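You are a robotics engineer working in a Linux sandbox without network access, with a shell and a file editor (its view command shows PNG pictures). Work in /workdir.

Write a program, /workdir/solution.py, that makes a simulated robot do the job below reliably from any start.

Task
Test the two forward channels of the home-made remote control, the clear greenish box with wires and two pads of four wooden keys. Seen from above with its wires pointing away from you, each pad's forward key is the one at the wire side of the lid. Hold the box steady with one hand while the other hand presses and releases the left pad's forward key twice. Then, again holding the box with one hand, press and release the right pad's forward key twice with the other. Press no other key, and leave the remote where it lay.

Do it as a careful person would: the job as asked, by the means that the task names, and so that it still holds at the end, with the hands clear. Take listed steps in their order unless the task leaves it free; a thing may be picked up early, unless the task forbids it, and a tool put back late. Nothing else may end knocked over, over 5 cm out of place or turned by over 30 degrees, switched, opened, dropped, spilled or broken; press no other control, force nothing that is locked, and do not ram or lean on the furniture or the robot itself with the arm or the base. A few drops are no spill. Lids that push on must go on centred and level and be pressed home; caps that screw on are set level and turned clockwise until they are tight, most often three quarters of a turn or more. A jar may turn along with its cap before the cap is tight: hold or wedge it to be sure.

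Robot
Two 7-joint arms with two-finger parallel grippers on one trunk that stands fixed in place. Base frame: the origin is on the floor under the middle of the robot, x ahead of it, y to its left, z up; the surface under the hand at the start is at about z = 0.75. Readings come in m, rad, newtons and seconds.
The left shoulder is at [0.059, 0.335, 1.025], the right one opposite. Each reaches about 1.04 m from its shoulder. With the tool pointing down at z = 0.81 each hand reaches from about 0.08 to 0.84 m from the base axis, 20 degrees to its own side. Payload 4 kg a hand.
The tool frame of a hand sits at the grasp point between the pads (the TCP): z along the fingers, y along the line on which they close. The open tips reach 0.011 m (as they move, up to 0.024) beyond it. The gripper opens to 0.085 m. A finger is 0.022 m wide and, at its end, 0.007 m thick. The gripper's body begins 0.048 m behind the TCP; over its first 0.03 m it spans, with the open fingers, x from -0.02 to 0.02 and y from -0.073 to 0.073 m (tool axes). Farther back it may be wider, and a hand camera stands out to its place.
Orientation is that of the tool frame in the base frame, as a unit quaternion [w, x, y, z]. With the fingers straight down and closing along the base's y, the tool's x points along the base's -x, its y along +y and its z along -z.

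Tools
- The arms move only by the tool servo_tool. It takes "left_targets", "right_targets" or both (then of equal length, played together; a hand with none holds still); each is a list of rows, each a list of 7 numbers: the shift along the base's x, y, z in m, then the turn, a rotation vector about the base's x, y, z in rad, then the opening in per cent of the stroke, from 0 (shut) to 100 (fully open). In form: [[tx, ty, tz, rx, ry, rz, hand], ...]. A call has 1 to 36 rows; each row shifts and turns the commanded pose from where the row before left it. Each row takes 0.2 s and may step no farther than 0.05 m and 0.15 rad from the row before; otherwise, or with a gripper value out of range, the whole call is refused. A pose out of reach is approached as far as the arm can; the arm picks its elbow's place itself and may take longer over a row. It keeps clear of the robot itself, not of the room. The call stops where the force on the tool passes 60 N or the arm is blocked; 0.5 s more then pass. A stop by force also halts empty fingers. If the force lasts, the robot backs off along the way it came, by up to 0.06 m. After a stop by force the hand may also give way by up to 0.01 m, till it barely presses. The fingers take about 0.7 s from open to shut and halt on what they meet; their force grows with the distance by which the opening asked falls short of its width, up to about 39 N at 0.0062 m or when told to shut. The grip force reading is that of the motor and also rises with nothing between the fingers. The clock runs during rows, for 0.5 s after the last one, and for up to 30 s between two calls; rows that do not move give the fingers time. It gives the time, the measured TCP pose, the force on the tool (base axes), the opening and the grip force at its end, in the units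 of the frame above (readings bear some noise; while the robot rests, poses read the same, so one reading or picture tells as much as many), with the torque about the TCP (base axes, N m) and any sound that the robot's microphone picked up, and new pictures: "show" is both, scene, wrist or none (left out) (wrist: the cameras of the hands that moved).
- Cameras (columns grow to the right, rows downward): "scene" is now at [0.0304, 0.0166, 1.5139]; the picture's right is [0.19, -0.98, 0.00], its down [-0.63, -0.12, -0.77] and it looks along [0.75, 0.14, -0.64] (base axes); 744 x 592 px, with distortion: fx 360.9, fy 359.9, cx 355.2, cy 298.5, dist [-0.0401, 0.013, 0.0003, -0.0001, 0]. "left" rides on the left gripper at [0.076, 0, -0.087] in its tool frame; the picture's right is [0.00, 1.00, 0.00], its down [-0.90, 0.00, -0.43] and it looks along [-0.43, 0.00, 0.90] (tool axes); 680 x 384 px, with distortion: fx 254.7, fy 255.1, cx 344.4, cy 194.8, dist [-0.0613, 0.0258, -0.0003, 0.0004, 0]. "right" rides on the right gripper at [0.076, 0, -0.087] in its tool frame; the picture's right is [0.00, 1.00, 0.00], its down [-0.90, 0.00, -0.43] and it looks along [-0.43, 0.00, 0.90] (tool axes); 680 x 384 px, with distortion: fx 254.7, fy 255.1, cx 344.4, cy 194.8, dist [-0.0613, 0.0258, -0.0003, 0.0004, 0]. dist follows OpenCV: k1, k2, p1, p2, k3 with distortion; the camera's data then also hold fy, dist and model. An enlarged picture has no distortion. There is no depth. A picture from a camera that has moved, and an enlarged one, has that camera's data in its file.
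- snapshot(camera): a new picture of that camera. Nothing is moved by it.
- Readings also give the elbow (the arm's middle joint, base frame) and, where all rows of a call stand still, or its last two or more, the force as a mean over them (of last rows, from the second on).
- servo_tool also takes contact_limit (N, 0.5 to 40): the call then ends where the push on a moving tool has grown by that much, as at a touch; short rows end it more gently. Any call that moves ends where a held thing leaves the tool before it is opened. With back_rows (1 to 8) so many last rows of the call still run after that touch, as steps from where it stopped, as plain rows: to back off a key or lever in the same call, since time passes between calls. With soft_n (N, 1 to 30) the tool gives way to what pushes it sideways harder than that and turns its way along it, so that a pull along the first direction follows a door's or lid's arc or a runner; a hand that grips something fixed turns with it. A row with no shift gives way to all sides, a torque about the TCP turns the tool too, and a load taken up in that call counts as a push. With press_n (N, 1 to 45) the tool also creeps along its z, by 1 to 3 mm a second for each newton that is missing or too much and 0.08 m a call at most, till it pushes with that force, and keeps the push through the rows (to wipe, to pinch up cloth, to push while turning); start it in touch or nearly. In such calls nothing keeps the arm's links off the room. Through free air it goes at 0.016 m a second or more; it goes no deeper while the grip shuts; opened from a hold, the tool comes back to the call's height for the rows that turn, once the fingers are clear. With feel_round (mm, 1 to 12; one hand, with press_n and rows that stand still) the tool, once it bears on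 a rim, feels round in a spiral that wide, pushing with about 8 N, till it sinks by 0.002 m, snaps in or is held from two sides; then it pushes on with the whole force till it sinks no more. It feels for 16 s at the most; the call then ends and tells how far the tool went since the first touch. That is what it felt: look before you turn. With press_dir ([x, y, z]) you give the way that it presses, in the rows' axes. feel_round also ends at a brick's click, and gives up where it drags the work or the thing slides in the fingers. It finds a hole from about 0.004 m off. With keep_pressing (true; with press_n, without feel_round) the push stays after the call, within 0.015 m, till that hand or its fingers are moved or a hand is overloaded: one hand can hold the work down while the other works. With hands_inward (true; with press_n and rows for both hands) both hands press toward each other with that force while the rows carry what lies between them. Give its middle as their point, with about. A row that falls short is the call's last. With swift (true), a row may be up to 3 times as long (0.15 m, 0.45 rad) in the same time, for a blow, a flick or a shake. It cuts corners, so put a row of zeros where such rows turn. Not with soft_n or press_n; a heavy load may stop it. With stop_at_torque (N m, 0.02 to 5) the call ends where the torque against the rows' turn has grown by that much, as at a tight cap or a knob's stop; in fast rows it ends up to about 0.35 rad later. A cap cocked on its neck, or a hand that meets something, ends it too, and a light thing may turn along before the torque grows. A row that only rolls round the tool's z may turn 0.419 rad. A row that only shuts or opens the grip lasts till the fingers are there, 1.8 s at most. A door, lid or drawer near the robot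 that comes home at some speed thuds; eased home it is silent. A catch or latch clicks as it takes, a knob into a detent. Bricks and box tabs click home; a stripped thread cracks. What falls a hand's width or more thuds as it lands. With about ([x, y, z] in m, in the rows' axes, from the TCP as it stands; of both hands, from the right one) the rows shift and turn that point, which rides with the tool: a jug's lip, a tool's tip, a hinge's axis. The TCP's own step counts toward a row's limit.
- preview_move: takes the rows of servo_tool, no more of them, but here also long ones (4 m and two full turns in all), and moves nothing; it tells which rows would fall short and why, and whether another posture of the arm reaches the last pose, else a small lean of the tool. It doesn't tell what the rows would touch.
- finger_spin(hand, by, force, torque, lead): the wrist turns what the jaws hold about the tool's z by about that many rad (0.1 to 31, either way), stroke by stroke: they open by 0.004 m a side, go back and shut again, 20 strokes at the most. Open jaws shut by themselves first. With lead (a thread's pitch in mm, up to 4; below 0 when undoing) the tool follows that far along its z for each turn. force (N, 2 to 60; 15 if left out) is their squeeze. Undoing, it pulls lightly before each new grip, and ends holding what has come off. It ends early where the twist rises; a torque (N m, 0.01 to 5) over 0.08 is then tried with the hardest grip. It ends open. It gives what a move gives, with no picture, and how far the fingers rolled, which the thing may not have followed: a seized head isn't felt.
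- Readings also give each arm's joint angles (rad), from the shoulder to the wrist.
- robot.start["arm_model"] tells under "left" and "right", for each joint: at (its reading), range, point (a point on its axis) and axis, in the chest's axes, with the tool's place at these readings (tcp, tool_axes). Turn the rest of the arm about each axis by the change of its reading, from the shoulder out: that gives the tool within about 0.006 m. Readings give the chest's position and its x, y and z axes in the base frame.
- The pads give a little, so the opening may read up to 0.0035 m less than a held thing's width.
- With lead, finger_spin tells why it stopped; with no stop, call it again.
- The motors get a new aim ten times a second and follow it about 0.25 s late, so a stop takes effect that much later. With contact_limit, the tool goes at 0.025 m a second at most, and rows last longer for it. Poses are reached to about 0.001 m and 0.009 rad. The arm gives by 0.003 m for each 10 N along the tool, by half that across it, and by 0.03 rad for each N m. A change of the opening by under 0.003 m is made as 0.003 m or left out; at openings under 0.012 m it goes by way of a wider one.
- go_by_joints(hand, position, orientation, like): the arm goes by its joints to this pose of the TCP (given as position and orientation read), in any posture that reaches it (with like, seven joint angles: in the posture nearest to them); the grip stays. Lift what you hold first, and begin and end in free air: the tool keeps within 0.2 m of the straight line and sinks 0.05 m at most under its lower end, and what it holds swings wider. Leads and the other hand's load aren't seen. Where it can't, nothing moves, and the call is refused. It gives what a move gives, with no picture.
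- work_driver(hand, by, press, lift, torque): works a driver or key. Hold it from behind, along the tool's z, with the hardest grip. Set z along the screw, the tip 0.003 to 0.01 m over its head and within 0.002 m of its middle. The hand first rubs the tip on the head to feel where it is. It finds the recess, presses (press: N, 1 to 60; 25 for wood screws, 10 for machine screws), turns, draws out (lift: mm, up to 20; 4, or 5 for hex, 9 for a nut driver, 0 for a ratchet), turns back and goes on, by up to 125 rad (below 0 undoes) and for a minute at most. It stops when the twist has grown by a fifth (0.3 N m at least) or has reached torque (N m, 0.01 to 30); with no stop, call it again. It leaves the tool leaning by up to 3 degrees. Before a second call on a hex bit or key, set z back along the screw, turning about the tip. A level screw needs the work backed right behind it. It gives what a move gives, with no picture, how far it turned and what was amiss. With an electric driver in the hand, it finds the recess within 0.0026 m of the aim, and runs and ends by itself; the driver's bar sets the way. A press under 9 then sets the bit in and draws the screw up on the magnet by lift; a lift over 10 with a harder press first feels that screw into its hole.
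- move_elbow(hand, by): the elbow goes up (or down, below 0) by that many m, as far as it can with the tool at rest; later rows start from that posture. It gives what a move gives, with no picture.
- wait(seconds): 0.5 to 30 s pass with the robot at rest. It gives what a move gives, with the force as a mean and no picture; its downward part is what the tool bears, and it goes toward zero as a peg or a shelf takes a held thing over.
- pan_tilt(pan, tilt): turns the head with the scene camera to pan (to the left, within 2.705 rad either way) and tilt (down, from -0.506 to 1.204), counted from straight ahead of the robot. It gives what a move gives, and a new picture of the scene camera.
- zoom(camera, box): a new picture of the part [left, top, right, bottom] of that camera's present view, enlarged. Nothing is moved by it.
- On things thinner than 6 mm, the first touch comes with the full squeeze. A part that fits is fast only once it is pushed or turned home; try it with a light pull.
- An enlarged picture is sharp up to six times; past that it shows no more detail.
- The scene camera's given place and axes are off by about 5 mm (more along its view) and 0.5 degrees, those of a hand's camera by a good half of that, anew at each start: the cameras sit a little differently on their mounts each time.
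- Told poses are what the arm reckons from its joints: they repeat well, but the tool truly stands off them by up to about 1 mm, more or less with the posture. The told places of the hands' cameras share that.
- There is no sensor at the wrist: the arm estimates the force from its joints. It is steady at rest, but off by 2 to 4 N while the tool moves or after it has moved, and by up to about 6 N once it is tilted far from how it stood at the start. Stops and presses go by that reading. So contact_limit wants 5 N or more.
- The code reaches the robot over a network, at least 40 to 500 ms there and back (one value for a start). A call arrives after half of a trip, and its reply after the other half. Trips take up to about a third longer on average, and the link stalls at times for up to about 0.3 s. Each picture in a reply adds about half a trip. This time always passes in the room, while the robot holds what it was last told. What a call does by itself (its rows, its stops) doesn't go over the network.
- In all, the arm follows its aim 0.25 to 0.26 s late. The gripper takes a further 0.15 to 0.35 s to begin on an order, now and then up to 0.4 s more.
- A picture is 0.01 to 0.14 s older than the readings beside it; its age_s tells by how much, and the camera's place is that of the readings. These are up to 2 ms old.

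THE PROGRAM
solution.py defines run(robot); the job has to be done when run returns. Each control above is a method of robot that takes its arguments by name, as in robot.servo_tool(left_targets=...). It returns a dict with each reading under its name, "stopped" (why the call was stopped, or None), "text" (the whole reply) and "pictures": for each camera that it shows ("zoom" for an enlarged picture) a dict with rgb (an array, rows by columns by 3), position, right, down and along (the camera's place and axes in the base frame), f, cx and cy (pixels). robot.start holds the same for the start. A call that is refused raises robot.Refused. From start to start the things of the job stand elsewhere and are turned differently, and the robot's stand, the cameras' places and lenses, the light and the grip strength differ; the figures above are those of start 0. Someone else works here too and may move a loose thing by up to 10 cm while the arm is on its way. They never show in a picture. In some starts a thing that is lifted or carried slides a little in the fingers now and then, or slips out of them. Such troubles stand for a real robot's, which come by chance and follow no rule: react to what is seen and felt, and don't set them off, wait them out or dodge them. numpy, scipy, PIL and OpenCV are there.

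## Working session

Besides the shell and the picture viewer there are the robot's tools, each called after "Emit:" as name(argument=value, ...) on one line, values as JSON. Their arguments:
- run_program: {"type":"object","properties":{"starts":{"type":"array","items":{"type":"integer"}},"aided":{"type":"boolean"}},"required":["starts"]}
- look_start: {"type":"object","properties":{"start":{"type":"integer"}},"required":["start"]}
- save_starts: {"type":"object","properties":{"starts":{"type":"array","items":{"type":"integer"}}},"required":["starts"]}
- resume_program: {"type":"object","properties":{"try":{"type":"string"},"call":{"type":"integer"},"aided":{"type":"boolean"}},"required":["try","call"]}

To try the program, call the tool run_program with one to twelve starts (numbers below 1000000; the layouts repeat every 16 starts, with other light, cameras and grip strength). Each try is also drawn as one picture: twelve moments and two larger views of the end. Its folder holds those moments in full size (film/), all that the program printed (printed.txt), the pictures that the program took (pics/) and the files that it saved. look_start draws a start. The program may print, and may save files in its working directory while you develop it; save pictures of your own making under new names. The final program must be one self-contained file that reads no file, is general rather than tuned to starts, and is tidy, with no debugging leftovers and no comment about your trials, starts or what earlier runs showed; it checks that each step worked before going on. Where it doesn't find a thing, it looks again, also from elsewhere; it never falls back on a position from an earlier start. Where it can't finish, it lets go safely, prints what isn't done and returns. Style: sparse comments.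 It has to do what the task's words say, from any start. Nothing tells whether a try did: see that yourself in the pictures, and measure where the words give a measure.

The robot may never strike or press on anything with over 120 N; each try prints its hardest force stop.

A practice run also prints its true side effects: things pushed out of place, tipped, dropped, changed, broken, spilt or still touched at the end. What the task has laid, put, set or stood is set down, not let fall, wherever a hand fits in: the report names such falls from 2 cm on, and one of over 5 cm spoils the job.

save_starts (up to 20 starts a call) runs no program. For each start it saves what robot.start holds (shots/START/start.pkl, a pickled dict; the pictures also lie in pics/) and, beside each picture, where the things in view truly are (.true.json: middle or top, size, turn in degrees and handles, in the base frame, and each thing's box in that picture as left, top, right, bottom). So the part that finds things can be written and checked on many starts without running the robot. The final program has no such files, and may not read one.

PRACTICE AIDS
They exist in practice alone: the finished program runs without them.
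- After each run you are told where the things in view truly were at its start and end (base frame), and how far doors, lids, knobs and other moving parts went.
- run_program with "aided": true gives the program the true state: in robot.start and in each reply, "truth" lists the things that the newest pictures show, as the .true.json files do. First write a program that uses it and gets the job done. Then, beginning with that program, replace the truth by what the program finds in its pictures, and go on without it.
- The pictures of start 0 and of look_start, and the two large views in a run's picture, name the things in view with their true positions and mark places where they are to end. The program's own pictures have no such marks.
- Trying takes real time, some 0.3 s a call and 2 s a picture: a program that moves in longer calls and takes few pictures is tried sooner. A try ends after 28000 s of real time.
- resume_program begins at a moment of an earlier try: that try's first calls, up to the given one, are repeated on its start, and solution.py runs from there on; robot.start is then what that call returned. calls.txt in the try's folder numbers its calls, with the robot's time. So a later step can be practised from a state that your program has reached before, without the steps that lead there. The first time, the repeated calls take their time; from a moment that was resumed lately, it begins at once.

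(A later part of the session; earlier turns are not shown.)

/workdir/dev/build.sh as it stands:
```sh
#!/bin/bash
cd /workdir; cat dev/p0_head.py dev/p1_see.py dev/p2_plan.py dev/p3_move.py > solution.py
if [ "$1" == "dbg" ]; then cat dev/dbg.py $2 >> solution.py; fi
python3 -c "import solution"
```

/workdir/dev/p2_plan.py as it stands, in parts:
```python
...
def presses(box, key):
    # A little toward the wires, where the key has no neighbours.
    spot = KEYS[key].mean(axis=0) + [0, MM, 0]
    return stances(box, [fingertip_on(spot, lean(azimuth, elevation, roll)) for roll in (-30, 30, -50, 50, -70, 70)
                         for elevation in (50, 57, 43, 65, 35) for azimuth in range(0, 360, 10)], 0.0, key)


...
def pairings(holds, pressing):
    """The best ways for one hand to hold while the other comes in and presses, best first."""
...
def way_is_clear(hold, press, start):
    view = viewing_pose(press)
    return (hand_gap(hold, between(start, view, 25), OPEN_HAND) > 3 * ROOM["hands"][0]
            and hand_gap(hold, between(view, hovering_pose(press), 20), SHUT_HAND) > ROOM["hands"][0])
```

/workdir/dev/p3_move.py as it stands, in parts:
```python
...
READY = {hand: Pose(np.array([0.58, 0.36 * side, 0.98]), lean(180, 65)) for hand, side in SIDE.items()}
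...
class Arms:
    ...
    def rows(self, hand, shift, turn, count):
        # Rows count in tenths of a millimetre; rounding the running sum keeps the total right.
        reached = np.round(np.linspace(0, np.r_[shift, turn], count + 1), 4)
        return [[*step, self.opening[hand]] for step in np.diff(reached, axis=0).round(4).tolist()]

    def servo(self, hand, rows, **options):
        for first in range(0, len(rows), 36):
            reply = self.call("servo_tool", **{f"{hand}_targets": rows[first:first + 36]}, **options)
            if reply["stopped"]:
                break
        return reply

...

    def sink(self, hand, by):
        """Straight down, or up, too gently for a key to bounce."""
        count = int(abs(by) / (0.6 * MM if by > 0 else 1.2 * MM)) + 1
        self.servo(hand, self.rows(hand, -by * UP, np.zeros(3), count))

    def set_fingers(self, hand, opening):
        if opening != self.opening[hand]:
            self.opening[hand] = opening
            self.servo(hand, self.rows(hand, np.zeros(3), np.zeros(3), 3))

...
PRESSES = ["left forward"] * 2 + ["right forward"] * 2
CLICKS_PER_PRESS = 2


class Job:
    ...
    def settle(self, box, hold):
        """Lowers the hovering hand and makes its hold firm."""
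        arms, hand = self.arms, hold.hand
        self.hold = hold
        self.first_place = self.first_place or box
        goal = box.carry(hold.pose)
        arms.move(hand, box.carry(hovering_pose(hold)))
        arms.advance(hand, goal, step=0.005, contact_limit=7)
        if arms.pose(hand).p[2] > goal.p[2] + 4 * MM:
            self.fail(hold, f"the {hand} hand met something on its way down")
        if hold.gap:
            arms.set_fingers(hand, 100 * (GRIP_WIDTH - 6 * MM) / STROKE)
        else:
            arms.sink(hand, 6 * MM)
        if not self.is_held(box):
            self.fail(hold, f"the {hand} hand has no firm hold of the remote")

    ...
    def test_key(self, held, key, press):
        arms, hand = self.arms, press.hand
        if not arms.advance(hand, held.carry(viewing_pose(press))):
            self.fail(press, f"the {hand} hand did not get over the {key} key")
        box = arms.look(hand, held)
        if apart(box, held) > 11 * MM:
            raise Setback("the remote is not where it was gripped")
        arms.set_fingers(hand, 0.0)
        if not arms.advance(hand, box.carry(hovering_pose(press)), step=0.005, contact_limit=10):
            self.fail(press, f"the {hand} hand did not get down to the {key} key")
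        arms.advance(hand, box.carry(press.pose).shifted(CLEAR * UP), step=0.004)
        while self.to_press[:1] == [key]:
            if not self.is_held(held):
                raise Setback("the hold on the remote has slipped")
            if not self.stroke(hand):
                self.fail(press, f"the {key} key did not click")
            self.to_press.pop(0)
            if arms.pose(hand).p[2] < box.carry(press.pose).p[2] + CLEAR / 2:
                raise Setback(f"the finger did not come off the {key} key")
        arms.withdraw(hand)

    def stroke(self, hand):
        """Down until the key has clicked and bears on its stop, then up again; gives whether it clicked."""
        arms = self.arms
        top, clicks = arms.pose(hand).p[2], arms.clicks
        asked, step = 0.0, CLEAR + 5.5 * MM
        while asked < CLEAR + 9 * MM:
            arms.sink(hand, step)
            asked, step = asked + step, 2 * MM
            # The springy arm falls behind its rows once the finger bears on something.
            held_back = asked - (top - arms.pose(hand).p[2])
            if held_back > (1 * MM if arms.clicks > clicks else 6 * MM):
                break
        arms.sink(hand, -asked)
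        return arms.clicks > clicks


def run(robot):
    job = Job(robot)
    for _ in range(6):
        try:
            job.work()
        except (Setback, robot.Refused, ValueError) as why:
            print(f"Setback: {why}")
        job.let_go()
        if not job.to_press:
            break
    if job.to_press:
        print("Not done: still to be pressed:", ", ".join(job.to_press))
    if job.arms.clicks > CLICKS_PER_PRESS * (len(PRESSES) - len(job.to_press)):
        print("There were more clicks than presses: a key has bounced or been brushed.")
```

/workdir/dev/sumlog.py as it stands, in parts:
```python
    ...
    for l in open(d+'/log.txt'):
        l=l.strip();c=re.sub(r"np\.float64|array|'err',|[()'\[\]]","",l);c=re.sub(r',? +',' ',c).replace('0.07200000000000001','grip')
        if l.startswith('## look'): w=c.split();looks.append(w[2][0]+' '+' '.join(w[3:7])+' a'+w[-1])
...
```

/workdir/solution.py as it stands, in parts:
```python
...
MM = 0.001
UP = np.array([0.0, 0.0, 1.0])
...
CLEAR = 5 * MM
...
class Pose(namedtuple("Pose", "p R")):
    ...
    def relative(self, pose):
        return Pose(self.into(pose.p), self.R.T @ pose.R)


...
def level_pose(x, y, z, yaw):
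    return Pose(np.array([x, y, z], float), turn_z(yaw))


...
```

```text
truly, at the start (base frame, m): remote control middle [0.851, -0.03, 0.76], turned 66.0 degrees; left pad forward key middle [0.821, -0.051, 0.775], slid to -0.0 (shut 0.0, open 0.002); right pad forward key middle [0.847, 0.01, 0.775], slid to -0.0 (shut 0.0, open 0.002); craft stick offcut middle [0.625, 0.202, 0.751], turned 10.0 degrees; craft stick middle [0.69, 0.166, 0.751], turned -82.0 degrees; craft stick middle [0.697, 0.112, 0.751], turned -80.0 degrees; craft stick middle [0.704, 0.139, 0.751], turned -87.0 degrees; craft stick middle [0.69, 0.085, 0.751], turned -87.0 degrees; cardboard plate middle [0.7, 0.29, 0.751], turned -86.0 degrees; green and black wire middle [0.738, 0.077, 0.754]; blue and red wire middle [0.739, 0.077, 0.754]; craft stick offcut middle [0.765, 0.195, 0.751], turned -50.0 degrees; craft stick offcut middle [0.625, 0.4, 0.751], turned -18.0 degrees; craft stick offcut middle [0.778, 0.222, 0.751], turned -155.0 degrees; far gear motor middle [0.764, 0.043, 0.755], turned -120.0 degrees; far small motor middle [0.762, 0.022, 0.758], turned -110.0 degrees
truly, at the end (base frame, m): remote control middle [0.852, -0.03, 0.76], turned 66.0 degrees; left pad forward key middle [0.821, -0.051, 0.775], slid to -0.0 (shut 0.0, open 0.002); right pad forward key middle [0.847, 0.01, 0.775], slid to -0.0 (shut 0.0, open 0.002); craft stick offcut middle [0.625, 0.4, 0.751], turned -18.0 degrees; lithium cell middle [0.676, -0.415, 0.761], turned -89.0 degrees; cell tray middle [0.7, -0.415, 0.757], turned -90.0 degrees; cardboard plate middle [0.7, 0.29, 0.751], turned -86.0 degrees; lithium cell middle [0.724, -0.415, 0.761], turned -89.0 degrees; spare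 motor middle [0.635, -0.51, 0.758], turned -30.0 degrees; cardboard plate middle [0.7, 0.47, 0.751], turned -97.0 degrees; craft stick offcut middle [0.625, 0.202, 0.751], turned 10.0 degrees; solder coil middle [0.69, -0.54, 0.754], turned -90.0 degrees; craft stick middle [0.69, 0.166, 0.751], turned -82.0 degrees; craft stick offcut middle [0.778, 0.222, 0.751], turned -155.0 degrees; brass tip cleaner middle [0.775, -0.515, 0.761], turned -90.0 degrees; craft stick offcut middle [0.765, 0.195, 0.751], turned -50.0 degrees
truly, parts that move: left pad forward key slides from 0 (shut) to 2 (open) mm: -0 at the start, -0 to 1.5 on the way, -0 at the end; right pad forward key slides from 0 (shut) to 2 (open) mm: -0 at the start, -0 to 1.5 on the way, -0 at the end; spare motor shaft turns from 0 (shut) to 360 (open) degrees: -0 at the start, -0 to -0 on the way, -0 at the end; left pad reverse key slides from 0 (shut) to 2 (open) mm: -0 at the start, -0 to -0 on the way, -0 at the end; left pad outer key slides from 0 (shut) to 2 (open) mm: -0 at the start, -0 to -0 on the way, -0 at the end; left pad inner key slides from 0 (shut) to 2 (open) mm: -0 at the start, -0 to -0 on the way, -0 at the end; remote control lid turns from 0 (shut) to 125 (open) degrees: -0 at the start, -0 to -0 on the way, -0 at the end; right pad inner key slides from 0 (shut) to 2 (open) mm: -0 at the start, -0 to -0 on the way, -0 at the end
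Both forward keys have been pressed and released twice.
The remote lies 1 mm from where it lay.

start 15: the program ran to its end; ended at 256 s after 187 calls; force stops 0; side effects: none; picture: runs/034_start15/film.png
truly, at the start (base frame, m): remote control middle [0.768, 0.171, 0.76], turned 136.0 degrees; left pad forward key middle [0.778, 0.135, 0.775], slid to -0.0 (shut 0.0, open 0.002); near gear motor middle [0.67, 0.2, 0.755], turned -23.0 degrees; near small motor middle [0.688, 0.189, 0.758], turned -41.0 degrees; craft stick offcut middle [0.775, 0.402, 0.751], turned 10.0 degrees; green and black wire middle [0.632, 0.102, 0.753]; blue and red wire middle [0.632, 0.104, 0.753]; far gear motor middle [0.675, 0.12, 0.755], turned -54.0 degrees; green and black wire middle [0.668, 0.115, 0.754]; blue and red wire middle [0.666, 0.114, 0.753]; far small motor middle [0.695, 0.113, 0.758], turned -45.0 degrees; remote control lid middle [0.77, 0.172, 0.77], turned to -0.0 degrees (shut 0.0, open 125.0); craft stick offcut middle [0.775, 0.6, 0.751], turned -18.0 degrees; craft stick middle [0.84, 0.366, 0.751], turned -82.0 degrees; lithium cell middle [0.783, 0.187, 0.759], turned 136.0 degrees; left pad inner key middle [0.778, 0.155, 0.775], slid to -0.0 (shut 0.0, open 0.002)
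truly, at the end (base frame, m): remote control middle [0.768, 0.17, 0.76], turned 136.0 degrees; left pad forward key middle [0.778, 0.134, 0.775], slid to -0.0 (shut 0.0, open 0.002); right pad forward key middle [0.729, 0.179, 0.775], slid to -0.0 (shut 0.0, open 0.002); near gear motor flag middle [0.679, 0.221, 0.755], turned to 19703.5 degrees (shut 0.0, open 360.0); near gear motor middle [0.67, 0.2, 0.755], turned -23.0 degrees; near small motor flag middle [0.691, 0.193, 0.758], turned to -0.0 degrees (shut 0.0, open 360.0); near small motor middle [0.688, 0.189, 0.758], turned -41.0 degrees; right pad outer key middle [0.73, 0.198, 0.775], slid to -0.0 (shut 0.0, open 0.002); craft stick offcut middle [0.775, 0.402, 0.751], turned 10.0 degrees; spare motor middle [0.785, -0.311, 0.758], turned -30.0 degrees; spare motor middle [0.79, -0.41, 0.758], turned -110.0 degrees; right pad reverse key middle [0.748, 0.198, 0.775], slid to -0.0 (shut 0.0, open 0.002); right pad inner key middle [0.748, 0.18, 0.775], slid to -0.0 (shut 0.0, open 0.002); wire snippet middle [0.81, -0.28, 0.751], turned -70.0 degrees; remote control lid middle [0.77, 0.17, 0.77], turned to -0.0 degrees (shut 0.0, open 125.0); far gear motor middle [0.675, 0.12, 0.755], turned -54.0 degrees
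truly, parts that move: left pad forward key slides from 0 (shut) to 2 (open) mm: -0 at the start, -0 to 1.5 on the way, -0 at the end; remote control lid turns from 0 (shut) to 125 (open) degrees: -0 at the start, -0 to -0 on the way, -0 at the end; left pad inner key slides from 0 (shut) to 2 (open) mm: -0 at the start, -0 to -0 on the way, -0 at the end; right pad forward key slides from 0 (shut) to 2 (open) mm: -0 at the start, -0 to 1.5 on the way, -0 at the end; near gear motor flag turns from 0 (shut) to 360 (open) degrees: 0 at the start, 0 to 19703.5 on the way, 19703.5 at the end; near small motor flag turns from 0 (shut) to 360 (open) degrees: -0 at the start, -0 to -0 on the way, -0 at the end; right pad outer key slides from 0 (shut) to 2 (open) mm: -0 at the start, -0 to -0 on the way, -0 at the end; right pad reverse key slides from 0 (shut) to 2 (open) mm: -0 at the start, -0 to -0 on the way, -0 at the end
Both forward keys have been pressed and released twice.
The remote lies 2 mm from where it lay.
```

```bash
cd /workdir; for d in runs/034_*; do echo "== $d"; grep -E "^EXP|## choose" $d/log.txt | sed 's/0.07200000000000001/grip/' | cut -c1-160 | awk '/^##/{c=$0;next}{print c " " $0}'; done
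```

```text
== runs/034_start1
## choose ('left forward', grip, 'l(165,38,0)', 'r(225,50,50)', 43.3) EXP one12 {'2/0': 30} [799.3   5.3 807.1] []
## choose ('right forward', grip, 'l(165,38,0)', 'r(275,57,30)', 8.6) EXP one12 {'2/0': 30} [800.7   7.5 807.8] []
== runs/034_start10
## choose ('left forward', grip, 'l(115,38,0)', 'r(235,43,30)', 7.7) EXP one12 {'2/0': 30} [798.7   5.3 806.1] []
## choose ('right forward', grip, 'l(115,38,0)', 'r(225,57,30)', 51.4) EXP one12 {'2/0': 30} [800.6   5.  807.7] []
== runs/034_start12
## choose ('left forward', grip, 'r(212,38,0)', 'l(102,50,-30)', 10.0) EXP one12 {'2/0': 30} [799.7   7.8 806.2] []
## choose ('right forward', grip, 'r(212,38,0)', 'l(142,50,30)', 35.1) EXP one12 {'2/0': 30} [799.8   6.  806.9] []
== runs/034_start13
## choose ('left forward', grip, 'r(227,38,0)', 'l(127,65,-30)', 44.0) EXP one12 {'2/0': 30} [801.7   5.  808.6] []
## choose ('right forward', grip, 'r(227,38,0)', 'l(97,35,30)', 7.5) EXP one12 {'2/0': 30} [798.    6.3 805.2] []
== runs/034_start14
## choose ('left forward', grip, 'r(246,38,0)', 'l(126,50,-30)', 9.2) EXP one12 {'2/0': 30} [801.    6.2 807.6] []
## choose ('right forward', grip, 'r(246,38,0)', 'l(176,50,30)', 35.1) EXP one12 {'2/0': 30} [800.9   5.7 807.9] []
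== runs/034_start15
## choose ('left forward', grip, 'l(136,38,0)', 'r(196,50,50)', 43.3) EXP one12 {'2/0': 30} [799.5   4.9 806.9] []
## choose ('right forward', grip, 'l(136,38,0)', 'r(246,50,30)', 7.3) EXP one12 {'2/0': 30} [799.9   5.4 806.5] []
== runs/034_start3
## choose ('left forward', grip, 'r(239,38,0)', 'l(159,65,30)', 38.1) EXP one12 {'2/0': 30} [802.7   7.8 809.1] []
## choose ('right forward', grip, 'r(239,38,0)', 'l(109,35,30)', 7.5) EXP one12 {'2/0': 30} [798.5   7.2 805.5] []
== runs/034_start4
## choose ('left forward', grip, 'r(206,38,0)', 'l(86,50,-30)', 9.2) EXP one12 {'2/0': 30} [800.1   7.1 807. ] []
## choose ('right forward', grip, 'r(206,38,0)', 'l(136,50,30)', 35.1) EXP one12 {'2/0': 30} [800.    7.2 805. ] []
== runs/034_start6
## choose ('left forward', grip, 'r(202,38,0)', 'l(92,50,-30)', 10.0) EXP one12 {'2/0': 30} [800.1   6.6 808.1] []
## choose ('right forward', grip, 'r(202,38,0)', 'l(132,50,30)', 35.1) EXP one12 {'2/0': 30} [799.8   6.2 807.3] []
== runs/034_start7
## choose ('left forward', grip, 'r(250,38,0)', 'l(170,57,30)', 31.7) EXP one12 {'2/0': 30} [801.    5.8 807.8] []
## choose ('right forward', grip, 'r(250,38,0)', 'l(120,35,30)', 7.5) EXP one12 {'2/0': 30} [797.7   5.9 804.8] []
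== runs/034_start8
## choose ('left forward', grip, 'r(251,38,0)', 'l(141,57,-30)', 50.0) EXP one12 {'2/0': 30} [801.    5.4 808. ] []
## choose ('right forward', grip, 'r(251,38,0)', 'l(121,35,30)', 7.5) EXP one12 {'2/0': 30} [797.8   4.9 805.2] []
== runs/034_start9
## choose ('left forward', grip, 'l(174,38,0)', 'r(224,50,50)', 33.2) EXP one12 {'2/0': 30} [799.6   4.5 806.4] []
## choose ('right forward', grip, 'l(174,38,0)', 'r(254,50,50)', 6.8) EXP one12 {'2/0': 30} [799.4   4.9 806.9] []
```

```bash
cd /workdir; python3 - <<'E'
import re
p='dev/p3_move.py'; s=open(p).read()
old=s[s.index('    def sink(self, hand, by):'):s.index('    def set_fingers')]
s=s.replace(old,'''    def sink(self, hand, by, count=1):
        self.servo(hand, self.rows(hand, -by * UP, np.zeros(3), count))

''')
s=s.replace('arms.sink(hand, 6 * MM)','arms.sink(hand, 6 * MM, count=10)')
s=s.replace('''            if not self.stroke(hand):
''','''            if not any(self.stroke(hand, CLEAR + depth) for depth in PRESS_DEPTHS):
''')
old=s[s.index('    def stroke(self, hand):'):s.index('\n\ndef run(robot)')]
s=s.replace(old,'''    def stroke(self, hand, length):
        """Briskly down and up, so that the key does not linger at its switching point; gives whether it clicked."""
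        clicks = self.arms.clicks
        self.arms.sink(hand, length)
        self.arms.sink(hand, -length)
        return self.arms.clicks > clicks
''')
s=s.replace('CLICKS_PER_PRESS = 2\n','PRESS_DEPTHS = (7 * MM, 10 * MM)\nCLICKS_PER_PRESS = 2\n')
open(p,'w').write(s)
p='dev/p2_plan.py'; s=open(p).read()
s=s.replace('''    # A little toward the wires, where the key has no neighbours.
''','''    """Always rolled, so that one springy fingertip meets the key, a little toward the wires where it stands free."""
''')
open(p,'w').write(s)
E
dev/build.sh; diff dev/final_v1.py solution.py; awk 'length>120' solution.py | wc -l
cat > dev/t_cover.py <<'E'
import sys; sys.path.insert(0,'/workdir'); sys.path.insert(0,'/workdir/dev')
import numpy as np, importlib
from multiprocessing import Pool
import solution as new, final_v1 as old
def ok(S, x, y, yaw):
    box = S.level_pose(x, y, .75, yaw); out = ''
    for key in ("left forward", "right forward"):
        r = '-'
        for tag, holds in (('g', S.end_grips), ('l', S.lid_holds)):
            if any(S.way_is_clear(h, p, box.relative(S.READY[p.hand])) for h, p in S.pairings(list(holds(box)), list(S.presses(box, key)))):
                r = tag; break
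        out += r
    return out
def one(i):
    g = np.random.default_rng(i); a = (g.uniform(.68, .88), g.uniform(-.22, .22), g.uniform(-np.pi, np.pi))
    return ok(old, *a), ok(new, *a), np.round(a, 2)
if __name__ == '__main__':
    from collections import Counter
    R = Pool(4).map(one, range(120))
    print(Counter((a, b) for a, b, _ in R)); print([r for r in R if '-' in r[1]])
E
nproc; time OMP_NUM_THREADS=1 timeout 550 python3 dev/t_cover.py
```

```text
374c374
<     # A little toward the wires, where the key has no neighbours.
---
>     """Always rolled, so that one springy fingertip meets the key, a little toward the wires where it stands free."""
376c376
<     return stances(box, [fingertip_on(spot, lean(azimuth, elevation, roll)) for roll in (0, -30, 30, -50, 50, -70, 70)
---
>     return stances(box, [fingertip_on(spot, lean(azimuth, elevation, roll)) for roll in (-30, 30, -50, 50, -70, 70)
477,479c477
<     def sink(self, hand, by):
<         """Straight down, or up, too gently for a key to bounce."""
<         count = int(abs(by) / (0.6 * MM if by > 0 else 1.2 * MM)) + 1
---
>     def sink(self, hand, by, count=1):
567a566
> PRESS_DEPTHS = (7 * MM, 10 * MM)
669c668
<             arms.sink(hand, 6 * MM)
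---
>             arms.sink(hand, 6 * MM, count=10)
693c692
<             if not self.stroke(hand):
---
>             if not any(self.stroke(hand, CLEAR + depth) for depth in PRESS_DEPTHS):
700,713c699,704
<     def stroke(self, hand):
<         """Down until the key has clicked and bears on its stop, then up again; gives whether it clicked."""
<         arms = self.arms
<         top, clicks = arms.pose(hand).p[2], arms.clicks
<         asked, step = 0.0, CLEAR + 5.5 * MM
<         while asked < CLEAR + 9 * MM:
<             arms.sink(hand, step)
<             asked, step = asked + step, 2 * MM
<             # The springy arm falls behind its rows once the finger bears on something.
<             held_back = asked - (top - arms.pose(hand).p[2])
<             if held_back > (1 * MM if arms.clicks > clicks else 6 * MM):
<                 break
<         arms.sink(hand, -asked)
<         return arms.clicks > clicks
---
>     def stroke(self, hand, length):
>         """Briskly down and up, so that the key does not linger at its switching point; gives whether it clicked."""
>         clicks = self.arms.clicks
>         self.arms.sink(hand, length)
>         self.arms.sink(hand, -length)
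>         return self.arms.clicks > clicks
0
2
Counter({('gg', 'gg'): 92, ('ll', 'll'): 15, ('gl', 'gl'): 7, ('l-', 'l-'): 3, ('lg', 'lg'): 3})
[('l-', 'l-', array([0.85, 0.17, 1.67])), ('l-', 'l-', array([0.84, 0.21, 1.15])), ('l-', 'l-', array([0.83, 0.18, 1.57]))]
real	3m14.516s
user	6m22.636s
sys	0m0.188s
```

```bash
cd /workdir; dev/build.sh; md5sum solution.py; grep -nE "truth|open\(|pickle|_log" solution.py
```

```text
5f201ab57f8a9bea548ef8c688e47920  solution.py
```

Emit:
run_program(starts=[311120,322226,333331,344437,355543,366648,377755,388861,399953,411060,422170,433278])

```text
start 311120: the program ran to its end; ended at 96 s after 61 calls; force stops 0; side effects: none; picture: runs/035_start311120/film.png
truly, at the start (base frame, m): remote control middle [0.747, -0.103, 0.76], turned 99.0 degrees; left pad forward key middle [0.733, -0.137, 0.775], slid to -0.0 (shut 0.0, open 0.002); right pad forward key middle [0.721, -0.071, 0.775], slid to -0.0 (shut 0.0, open 0.002); spare motor middle [0.735, -0.36, 0.758], turned -30.0 degrees; far small motor middle [0.654, -0.105, 0.758], turned -82.0 degrees; lithium cell middle [0.776, -0.265, 0.761], turned -89.0 degrees; spare motor middle [0.74, -0.46, 0.758], turned -110.0 degrees; green and black wire middle [0.597, -0.075, 0.753]; blue and red wire middle [0.631, -0.087, 0.753]; green and black wire middle [0.633, -0.087, 0.754]; blue and red wire middle [0.598, -0.074, 0.753]; far gear motor middle [0.642, -0.087, 0.755], turned -91.0 degrees; left pad outer key middle [0.748, -0.149, 0.775], slid to -0.0 (shut 0.0, open 0.002); solder coil middle [0.79, -0.39, 0.754], turned -90.0 degrees; left pad inner key middle [0.745, -0.122, 0.775], slid to -0.0 (shut 0.0, open 0.002);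 cell tray middle [0.8, -0.265, 0.757], turned -90.0 degrees
truly, at the end (base frame, m): remote control middle [0.747, -0.104, 0.76], turned 100.0 degrees; left pad forward key middle [0.734, -0.139, 0.775], slid to -0.0 (shut 0.0, open 0.002); right pad forward key middle [0.721, -0.074, 0.775], slid to -0.0 (shut 0.0, open 0.002); spare motor middle [0.735, -0.36, 0.758], turned -30.0 degrees; craft stick offcut middle [0.725, 0.352, 0.751], turned 10.0 degrees; spare motor middle [0.74, -0.46, 0.758], turned -110.0 degrees; lithium cell middle [0.776, -0.265, 0.761], turned -89.0 degrees; solder coil middle [0.79, -0.39, 0.754], turned -90.0 degrees; craft stick middle [0.79, 0.316, 0.751], turned -82.0 degrees; cardboard plate middle [0.8, 0.44, 0.751], turned -86.0 degrees; cell tray middle [0.8, -0.265, 0.757], turned -90.0 degrees; craft stick middle [0.804, 0.289, 0.751], turned -87.0 degrees; craft stick offcut middle [0.725, 0.55, 0.751], turned -18.0 degrees; craft stick middle [0.797, 0.262, 0.751], turned -80.0 degrees; craft stick middle [0.79, 0.235, 0.751], turned -87.0 degrees; left pad outer key middle [0.749, -0.151, 0.775], slid to -0.0 (shut 0.0, open 0.002)
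truly, parts that move: left pad forward key slides from 0 (shut) to 2 (open) mm: -0 at the start, -0 to 1.5 on the way, -0 at the end; right pad forward key slides from 0 (shut) to 2 (open) mm: -0 at the start, -0 to 1.5 on the way, -0 at the end; left pad outer key slides from 0 (shut) to 2 (open) mm: -0 at the start, -0 to -0 on the way, -0 at the end; left pad inner key slides from 0 (shut) to 2 (open) mm: -0 at the start, -0 to -0 on the way, -0 at the end; right pad outer key slides from 0 (shut) to 2 (open) mm: -0 at the start, -0 to -0 on the way, -0 at the end; right pad reverse key slides from 0 (shut) to 2 (open) mm: -0 at the start, -0 to -0 on the way, -0 at the end; right pad inner key slides from 0 (shut) to 2 (open) mm: -0 at the start, -0 to -0 on the way, -0 at the end; remote control lid turns from 0 (shut) to 125 (open) degrees: -0 at the start, -0 to -0 on the way, -0 at the end
Both forward keys have been pressed and released twice.
The remote lies 2 mm from where it lay.

start 322226: the program ran to its end; ended at 109 s after 67 calls; force stops 0; side effects: none; picture: runs/035_start322226/film.png
truly, at the start (base frame, m): remote control middle [0.805, -0.005, 0.76], turned 3.0 degrees; left pad forward key middle [0.772, 0.012, 0.775], slid to -0.0 (shut 0.0, open 0.002); far small motor middle [0.811, 0.088, 0.758], turned -178.0 degrees; blue and red wire middle [0.832, 0.108, 0.753]; green and black wire middle [0.846, 0.142, 0.753]; green and black wire middle [0.832, 0.106, 0.754]; blue and red wire middle [0.848, 0.141, 0.753]; left pad outer key middle [0.758, -0.001, 0.775], slid to -0.0 (shut 0.0, open 0.002); far gear motor middle [0.83, 0.098, 0.755], turned 174.0 degrees; craft stick offcut middle [0.825,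 0.402, 0.751], turned 10.0 degrees; left pad inner key middle [0.786, -0.001, 0.775], slid to -0.0 (shut 0.0, open 0.002); left pad reverse key middle [0.773, -0.015, 0.775], slid to -0.0 (shut 0.0, open 0.002); craft stick middle [0.89, 0.285, 0.751], turned -87.0 degrees; craft stick middle [0.897, 0.312, 0.751], turned -80.0 degrees; remote control lid middle [0.804, -0.007, 0.77], turned to -0.0 degrees (shut 0.0, open 125.0); craft stick middle [0.89, 0.366, 0.751], turned -82.0 degrees
truly, at the end (base frame, m): remote control middle [0.805, -0.005, 0.76], turned 4.0 degrees; left pad forward key middle [0.772, 0.012, 0.775], slid to -0.0 (shut 0.0, open 0.002); right pad forward key middle [0.838, 0.017, 0.775], slid to -0.0 (shut 0.0, open 0.002); craft stick offcut middle [0.825, 0.402, 0.751], turned 10.0 degrees; spare motor middle [0.835, -0.311, 0.758], turned -30.0 degrees; spare motor middle [0.84, -0.41, 0.758], turned -110.0 degrees; wire snippet middle [0.826, -0.475, 0.751], turned -120.0 degrees; wire snippet middle [0.86, -0.28, 0.751], turned -70.0 degrees; solder coil middle [0.89, -0.34, 0.754], turned -90.0 degrees; craft stick middle [0.89, 0.366, 0.751], turned -82.0 degrees; craft stick middle [0.89, 0.285, 0.751], turned -87.0 degrees; craft stick middle [0.897, 0.312, 0.751], turned -80.0 degrees; lithium cell middle [0.876, -0.215, 0.761], turned -89.0 degrees; craft stick middle [0.904, 0.339, 0.751], turned -87.0 degrees; pliers middle [0.854, -0.582, 0.756], turned -78.0 degrees; green and black wire middle [0.846, 0.142, 0.753]
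truly, parts that move: left pad forward key slides from 0 (shut) to 2 (open) mm: -0 at the start, -0 to 1.5 on the way, -0 at the end; left pad outer key slides from 0 (shut) to 2 (open) mm: -0 at the start, -0 to -0 on the way, -0 at the end; left pad inner key slides from 0 (shut) to 2 (open) mm: -0 at the start, -0 to -0 on the way, -0 at the end; left pad reverse key slides from 0 (shut) to 2 (open) mm: -0 at the start, -0 to -0 on the way, -0 at the end; remote control lid turns from 0 (shut) to 125 (open) degrees: -0 at the start, -0 to -0 on the way, -0 at the end; right pad forward key slides from 0 (shut) to 2 (open) mm: -0 at the start, -0 to 1.5 on the way, -0 at the end; right pad inner key slides from 0 (shut) to 2 (open) mm: -0 at the start, -0 to -0 on the way, -0 at the end; right pad reverse key slides from 0 (shut) to 2 (open) mm: -0 at the start, -0 to -0 on the way, -0 at the end
Both forward keys have been pressed and released twice.
The remote lies 0 mm from where it lay.

start 333331: the program ran to its end; ended at 116 s after 61 calls; force stops 0; side effects: none; picture: runs/035_start333331/film.png
truly, at the start (base frame, m): remote control middle [0.758, -0.026, 0.76], turned -121.0 degrees; left pad forward key middle [0.791, -0.009, 0.775], slid to -0.0 (shut 0.0, open 0.002); right pad forward key middle [0.758, -0.066, 0.775], slid to -0.0 (shut 0.0, open 0.002); lithium cell middle [0.74, -0.015, 0.759], turned -121.0 degrees; left pad reverse key middle [0.769, 0.006, 0.775], slid to -0.0 (shut 0.0, open 0.002); remote control lid middle [0.757, -0.024, 0.77], turned to -0.0 degrees (shut 0.0, open 125.0); left pad outer key middle [0.788, 0.01, 0.775], slid to -0.0 (shut 0.0, open 0.002); right pad outer key middle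 [0.739, -0.069, 0.775], slid to -0.0 (shut 0.0, open 0.002); craft stick offcut middle [0.775, 0.352, 0.751], turned 10.0 degrees; near gear motor middle [0.751, -0.128, 0.755], turned 79.0 degrees; craft stick middle [0.84, 0.235, 0.751], turned -87.0 degrees; near small motor flag middle [0.753, -0.106, 0.758], turned to -0.0 degrees (shut 0.0, open 360.0); near small motor middle [0.758, -0.108, 0.758], turned 61.0 degrees; craft stick middle [0.847, 0.262, 0.751], turned -80.0 degrees; craft stick middle [0.84, 0.316, 0.751], turned -82.0 degrees; craft stick middle [0.854, 0.289, 0.751], turned -87.0 degrees
truly, at the end (base frame, m): remote control middle [0.758, -0.026, 0.76], turned -121.0 degrees; left pad forward key middle [0.791, -0.009, 0.775], slid to -0.0 (shut 0.0, open 0.002); right pad forward key middle [0.757, -0.066, 0.775], slid to -0.0 (shut 0.0, open 0.002); craft stick offcut middle [0.775, 0.352, 0.751], turned 10.0 degrees; spare motor middle [0.785, -0.361, 0.758], turned -30.0 degrees; spare motor middle [0.79, -0.46, 0.758], turned -110.0 degrees; lithium cell middle [0.826, -0.265, 0.761], turned -89.0 degrees; solder coil middle [0.84, -0.39, 0.754], turned -90.0 degrees; craft stick middle [0.84, 0.316, 0.751], turned -82.0 degrees; near gear motor flag middle [0.729, -0.123, 0.755], turned to 1140.2 degrees (shut 0.0, open 360.0); cardboard plate middle [0.85, 0.44, 0.751], turned -86.0 degrees; craft stick middle [0.854, 0.289, 0.751], turned -87.0 degrees; near gear motor middle [0.751, -0.128, 0.755], turned 79.0 degrees; craft stick middle [0.847, 0.262, 0.751], turned -80.0 degrees; cell tray middle [0.85, -0.265, 0.757], turned -90.0 degrees; craft stick middle [0.84, 0.235, 0.751], turned -87.0 degrees
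truly, parts that move: left pad forward key slides from 0 (shut) to 2 (open) mm: -0 at the start, -0 to 1.5 on the way, -0 at the end; right pad forward key slides from 0 (shut) to 2 (open) mm: -0 at the start, -0 to 1.5 on the way, -0 at the end; left pad reverse key slides from 0 (shut) to 2 (open) mm: -0 at the start, -0 to -0 on the way, -0 at the end; remote control lid turns from 0 (shut) to 125 (open) degrees: -0 at the start, -0 to -0 on the way, -0 at the end; left pad outer key slides from 0 (shut) to 2 (open) mm: -0 at the start, -0 to -0 on the way, -0 at the end; right pad outer key slides from 0 (shut) to 2 (open) mm: -0 at the start, -0 to -0 on the way, -0 at the end; near small motor flag turns from 0 (shut) to 360 (open) degrees: -0 at the start, -0 to -0 on the way, -0 at the end; near gear motor flag turns from 0 (shut) to 360 (open) degrees: 0 at the start, 0 to 1140.2 on the way, 1140.2 at the end
Both forward keys have been pressed and released twice.
The remote lies 1 mm from where it lay.

start 344437: the program ran to its end; ended at 107 s after 61 calls; force stops 0; side effects: none; picture: runs/035_start344437/film.png
truly, at the start (base frame, m): remote control middle [0.789, 0.164, 0.76], turned 136.0 degrees; right pad forward key middle [0.75, 0.173, 0.775], slid to -0.0 (shut 0.0, open 0.002); craft stick offcut middle [0.775, 0.402, 0.751], turned 10.0 degrees; near gear motor flag middle [0.7, 0.213, 0.755], turned to 0.0 degrees (shut 0.0, open 360.0); near gear motor middle [0.691, 0.193, 0.755], turned -23.0 degrees; craft stick offcut middle [0.775, 0.6, 0.751], turned -18.0 degrees; near small motor middle [0.709, 0.182, 0.758], turned -41.0 degrees; craft stick middle [0.84, 0.366, 0.751], turned -82.0 degrees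; cardboard plate middle [0.85, 0.49, 0.751], turned -86.0 degrees; craft stick middle [0.854, 0.339, 0.751], turned -87.0 degrees; craft stick middle [0.847, 0.312, 0.751], turned -80.0 degrees; craft stick middle [0.84, 0.285, 0.751], turned -87.0 degrees; green and black wire middle [0.653, 0.095, 0.753]; blue and red wire middle [0.653, 0.096, 0.753]; far gear motor flag middle [0.714, 0.127, 0.755], turned to -0.0 degrees (shut 0.0, open 360.0); far gear motor middle [0.696, 0.113, 0.755], turned -53.0 degrees
truly, at the end (base frame, m): remote control middle [0.79, 0.164, 0.76], turned 136.0 degrees; left pad forward key middle [0.8, 0.128, 0.775], slid to -0.0 (shut 0.0, open 0.002); right pad forward key middle [0.751, 0.173, 0.775], slid to -0.0 (shut 0.0, open 0.002); near gear motor middle [0.691, 0.193, 0.755], turned -23.0 degrees; craft stick offcut middle [0.775, 0.402, 0.751], turned 10.0 degrees; spare motor middle [0.785, -0.311, 0.758], turned -30.0 degrees; spare motor middle [0.79, -0.41, 0.758], turned -110.0 degrees; near small motor flag middle [0.712, 0.186, 0.758], turned to -0.0 degrees (shut 0.0, open 360.0); near small motor middle [0.709, 0.182, 0.758], turned -41.0 degrees; right pad outer key middle [0.752, 0.192, 0.775], slid to -0.0 (shut 0.0, open 0.002); right pad reverse key middle [0.77, 0.192, 0.775], slid to -0.0 (shut 0.0, open 0.002); right pad inner key middle [0.769, 0.174, 0.775], slid to -0.0 (shut 0.0, open 0.002); craft stick middle [0.84, 0.366, 0.751], turned -82.0 degrees; solder coil middle [0.84, -0.34, 0.754], turned -90.0 degrees; far gear motor middle [0.696, 0.113, 0.755], turned -53.0 degrees; craft stick middle [0.84, 0.285, 0.751], turned -87.0 degrees
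truly, parts that move: right pad forward key slides from 0 (shut) to 2 (open) mm: -0 at the start, -0 to 1.5 on the way, -0 at the end; near gear motor flag turns from 0 (shut) to 360 (open) degrees: 0 at the start, 0 to 0 on the way, 0 at the end; far gear motor flag turns from 0 (shut) to 360 (open) degrees: -0 at the start, -0 to 1034.6 on the way, 1034.6 at the end; remote control lid turns from 0 (shut) to 125 (open) degrees: -0 at the start, -0 to -0 on the way, -0 at the end; left pad forward key slides from 0 (shut) to 2 (open) mm: -0 at the start, -0 to 1.5 on the way, -0 at the end; near small motor flag turns from 0 (shut) to 360 (open) degrees: -0 at the start, -0 to -0 on the way, -0 at the end; right pad outer key slides from 0 (shut) to 2 (open) mm: -0 at the start, -0 to -0 on the way, -0 at the end; right pad reverse key slides from 0 (shut) to 2 (open) mm: -0 at the start, -0 to -0 on the way, -0 at the end
Both forward keys have been pressed and released twice.
The remote lies 1 mm from where it lay.

start 355543: the program ran to its end; ended at 102 s after 67 calls; force stops 0; side effects: none; picture: runs/035_start355543/film.png
truly, at the start (base frame, m): remote control middle [0.835, 0.096, 0.76], turned -110.0 degrees; craft stick offcut middle [0.775, 0.352, 0.751], turned 10.0 degrees; craft stick offcut middle [0.775, 0.55, 0.751], turned -18.0 degrees; cardboard plate middle [0.85, 0.44, 0.751], turned -86.0 degrees; craft stick middle [0.84, 0.316, 0.751], turned -82.0 degrees; craft stick middle [0.854, 0.289, 0.751], turned -87.0 degrees; craft stick middle [0.847, 0.262, 0.751], turned -80.0 degrees; craft stick middle [0.84, 0.235, 0.751], turned -87.0 degrees; craft stick offcut middle [0.915, 0.345, 0.751], turned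 -50.0 degrees; craft stick offcut middle [0.928, 0.372, 0.751], turned -155.0 degrees; cardboard plate middle [0.85, 0.62, 0.751], turned -97.0 degrees; craft stick offcut middle [0.925, 0.535, 0.751], turned -75.0 degrees; lithium cell middle [0.814, 0.104, 0.759], turned -110.0 degrees; lithium cell middle [0.826, -0.265, 0.761], turned -89.0 degrees; remote control lid middle [0.833, 0.098, 0.77], turned to -0.0 degrees (shut 0.0, open 125.0); spare motor middle [0.785, -0.361, 0.758], turned -30.0 degrees
truly, at the end (base frame, m): remote control middle [0.834, 0.097, 0.76], turned -111.0 degrees; left pad forward key middle [0.863, 0.12, 0.775], slid to -0.0 (shut 0.0, open 0.002); right pad forward key middle [0.841, 0.057, 0.775], slid to -0.0 (shut 0.0, open 0.002); craft stick offcut middle [0.775, 0.352, 0.751], turned 10.0 degrees; spare motor middle [0.785, -0.361, 0.758], turned -30.0 degrees; spare motor middle [0.79, -0.46, 0.758], turned -110.0 degrees; lithium cell middle [0.826, -0.265, 0.761], turned -89.0 degrees; wire snippet middle [0.776, -0.525, 0.751], turned -120.0 degrees; solder coil middle [0.84, -0.39, 0.754], turned -90.0 degrees; craft stick middle [0.84, 0.316, 0.751], turned -82.0 degrees; craft stick offcut middle [0.775, 0.55, 0.751], turned -18.0 degrees; cardboard plate middle [0.85, 0.44, 0.751], turned -86.0 degrees; craft stick middle [0.854, 0.289, 0.751], turned -87.0 degrees; craft stick middle [0.847, 0.262, 0.751], turned -80.0 degrees; cell tray middle [0.85, -0.265, 0.757], turned -90.0 degrees; craft stick middle [0.84, 0.235, 0.751], turned -87.0 degrees
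truly, parts that move: remote control lid turns from 0 (shut) to 125 (open) degrees: -0 at the start, -0 to -0 on the way, -0 at the end; right pad reverse key slides from 0 (shut) to 2 (open) mm: -0 at the start, -0 to -0 on the way, -0 at the end; near gear motor flag turns from 0 (shut) to 360 (open) degrees: 0 at the start, 0 to 960.4 on the way, 960.4 at the end; left pad forward key slides from 0 (shut) to 2 (open) mm: -0 at the start, -0 to 1.5 on the way, -0 at the end; right pad forward key slides from 0 (shut) to 2 (open) mm: -0 at the start, -0 to 1.5 on the way, -0 at the end; right pad outer key slides from 0 (shut) to 2 (open) mm: -0 at the start, -0 to -0 on the way, -0 at the end; right pad inner key slides from 0 (shut) to 2 (open) mm: -0 at the start, -0 to -0 on the way, -0 at the end; near small motor flag turns from 0 (shut) to 360 (open) degrees: -0 at the start, -0 to -0 on the way, -0 at the end
Both forward keys have been pressed and released twice.
The remote lies 2 mm from where it lay.

start 366648: the program ran to its end; ended at 107 s after 67 calls; force stops 0; side effects: none; picture: runs/035_start366648/film.png
truly, at the start (base frame, m): remote control middle [0.821, 0.105, 0.76], turned -109.0 degrees; left pad forward key middle [0.849, 0.129, 0.775], slid to -0.0 (shut 0.0, open 0.002); craft stick offcut middle [0.775, 0.352, 0.751], turned 10.0 degrees; left pad reverse key middle [0.824, 0.138, 0.775], slid to -0.0 (shut 0.0, open 0.002); lithium cell middle [0.8, 0.112, 0.759], turned -109.0 degrees; craft stick middle [0.84, 0.235, 0.751], turned -87.0 degrees; craft stick middle [0.84, 0.316, 0.751], turned -82.0 degrees; craft stick middle [0.847, 0.262, 0.751], turned -80.0 degrees; left pad outer key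 middle [0.842, 0.147, 0.775], slid to -0.0 (shut 0.0, open 0.002); left pad inner key middle [0.831, 0.121, 0.775], slid to -0.0 (shut 0.0, open 0.002); remote control lid middle [0.819, 0.107, 0.77], turned to -0.0 degrees (shut 0.0, open 125.0); craft stick middle [0.854, 0.289, 0.751], turned -87.0 degrees; cardboard plate middle [0.85, 0.44, 0.751], turned -86.0 degrees; near small motor middle [0.838, 0.025, 0.758], turned 74.0 degrees; craft stick offcut middle [0.775, 0.55, 0.751], turned -18.0 degrees; craft stick offcut middle [0.915, 0.345, 0.751], turned -50.0 degrees
truly, at the end (base frame, m): remote control middle [0.82, 0.106, 0.76], turned -109.0 degrees; left pad forward key middle [0.849, 0.13, 0.775], slid to -0.0 (shut 0.0, open 0.002); right pad forward key middle [0.829, 0.067, 0.775], slid to -0.0 (shut 0.0, open 0.002); craft stick offcut middle [0.775, 0.352, 0.751], turned 10.0 degrees; spare motor middle [0.785, -0.361, 0.758], turned -30.0 degrees; spare motor middle [0.79, -0.46, 0.758], turned -110.0 degrees; wire snippet middle [0.81, -0.33, 0.751], turned -70.0 degrees; lithium cell middle [0.826, -0.265, 0.761], turned -89.0 degrees; wire snippet middle [0.776, -0.525, 0.751], turned -120.0 degrees; solder coil middle [0.84, -0.39, 0.754], turned -90.0 degrees; craft stick middle [0.84, 0.316, 0.751], turned -82.0 degrees; craft stick offcut middle [0.775, 0.55, 0.751], turned -18.0 degrees; cardboard plate middle [0.85, 0.44, 0.751], turned -86.0 degrees; craft stick middle [0.854, 0.289, 0.751], turned -87.0 degrees; cell tray middle [0.85, -0.265, 0.757], turned -90.0 degrees; craft stick middle [0.847, 0.262, 0.751], turned -80.0 degrees
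truly, parts that move: left pad forward key slides from 0 (shut) to 2 (open) mm: -0 at the start, -0 to 1.5 on the way, -0 at the end; left pad reverse key slides from 0 (shut) to 2 (open) mm: -0 at the start, -0 to -0 on the way, -0 at the end; left pad outer key slides from 0 (shut) to 2 (open) mm: -0 at the start, -0 to -0 on the way, -0 at the end; left pad inner key slides from 0 (shut) to 2 (open) mm: -0 at the start, -0 to -0 on the way, -0 at the end; remote control lid turns from 0 (shut) to 125 (open) degrees: -0 at the start, -0 to -0 on the way, -0 at the end; right pad forward key slides from 0 (shut) to 2 (open) mm: -0 at the start, -0 to 1.5 on the way, -0 at the end; right pad outer key slides from 0 (shut) to 2 (open) mm: -0 at the start, -0 to -0 on the way, -0 at the end; right pad reverse key slides from 0 (shut) to 2 (open) mm: -0 at the start, -0 to -0 on the way, -0 at the end
Both forward keys have been pressed and released twice.
The remote lies 1 mm from where it lay.

start 377755: the program ran to its end; ended at 107 s after 67 calls; force stops 0; side effects: none; picture: runs/035_start377755/film.png
truly, at the start (base frame, m): remote control middle [0.834, -0.106, 0.76], turned -112.0 degrees; left pad forward key middle [0.864, -0.083, 0.775], slid to -0.0 (shut 0.0, open 0.002); right pad forward key middle [0.841, -0.145, 0.775], slid to -0.0 (shut 0.0, open 0.002); left pad reverse key middle [0.84, -0.073, 0.775], slid to -0.0 (shut 0.0, open 0.002); lithium cell middle [0.814, -0.097, 0.759], turned -112.0 degrees; left pad outer key middle [0.858, -0.065, 0.775], slid to -0.0 (shut 0.0, open 0.002); remote control lid middle [0.833, -0.104, 0.77], turned to -0.0 degrees (shut 0.0, open 125.0); left pad inner key middle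 [0.846, -0.09, 0.775], slid to -0.0 (shut 0.0, open 0.002); right pad reverse key middle [0.815, -0.134, 0.775], slid to -0.0 (shut 0.0, open 0.002); craft stick offcut middle [0.825, 0.302, 0.751], turned 10.0 degrees; right pad inner key middle [0.833, -0.129, 0.775], slid to -0.0 (shut 0.0, open 0.002); craft stick middle [0.89, 0.185, 0.751], turned -87.0 degrees; right pad outer key middle [0.823, -0.151, 0.775], slid to -0.0 (shut 0.0, open 0.002); craft stick middle [0.897, 0.212, 0.751], turned -80.0 degrees; craft stick middle [0.89, 0.266, 0.751], turned -82.0 degrees; craft stick middle [0.904, 0.239, 0.751], turned -87.0 degrees
truly, at the end (base frame, m): remote control middle [0.834, -0.105, 0.76], turned -112.0 degrees; left pad forward key middle [0.864, -0.083, 0.775], slid to -0.0 (shut 0.0, open 0.002); right pad forward key middle [0.84, -0.145, 0.775], slid to -0.0 (shut 0.0, open 0.002); spare motor middle [0.835, -0.41, 0.758], turned -30.0 degrees; near gear motor flag middle [0.822, -0.206, 0.755], turned to 1007.2 degrees (shut 0.0, open 360.0); lithium cell middle [0.876, -0.315, 0.761], turned -89.0 degrees; spare motor middle [0.84, -0.51, 0.758], turned -110.0 degrees; near gear motor middle [0.844, -0.207, 0.755], turned 89.0 degrees; right pad outer key middle [0.822, -0.151, 0.775], slid to -0.0 (shut 0.0, open 0.002); right pad reverse key middle [0.815, -0.134, 0.775], slid to -0.0 (shut 0.0, open 0.002); near small motor flag middle [0.843, -0.185, 0.758], turned to -0.0 degrees (shut 0.0, open 360.0); near small motor middle [0.848, -0.187, 0.758], turned 71.0 degrees; solder coil middle [0.89, -0.44, 0.754], turned -90.0 degrees; cardboard plate middle [0.9, 0.39, 0.751], turned -86.0 degrees; cell tray middle [0.9, -0.315, 0.757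], turned -90.0 degrees; craft stick middle [0.89, 0.266, 0.751], turned -82.0 degrees
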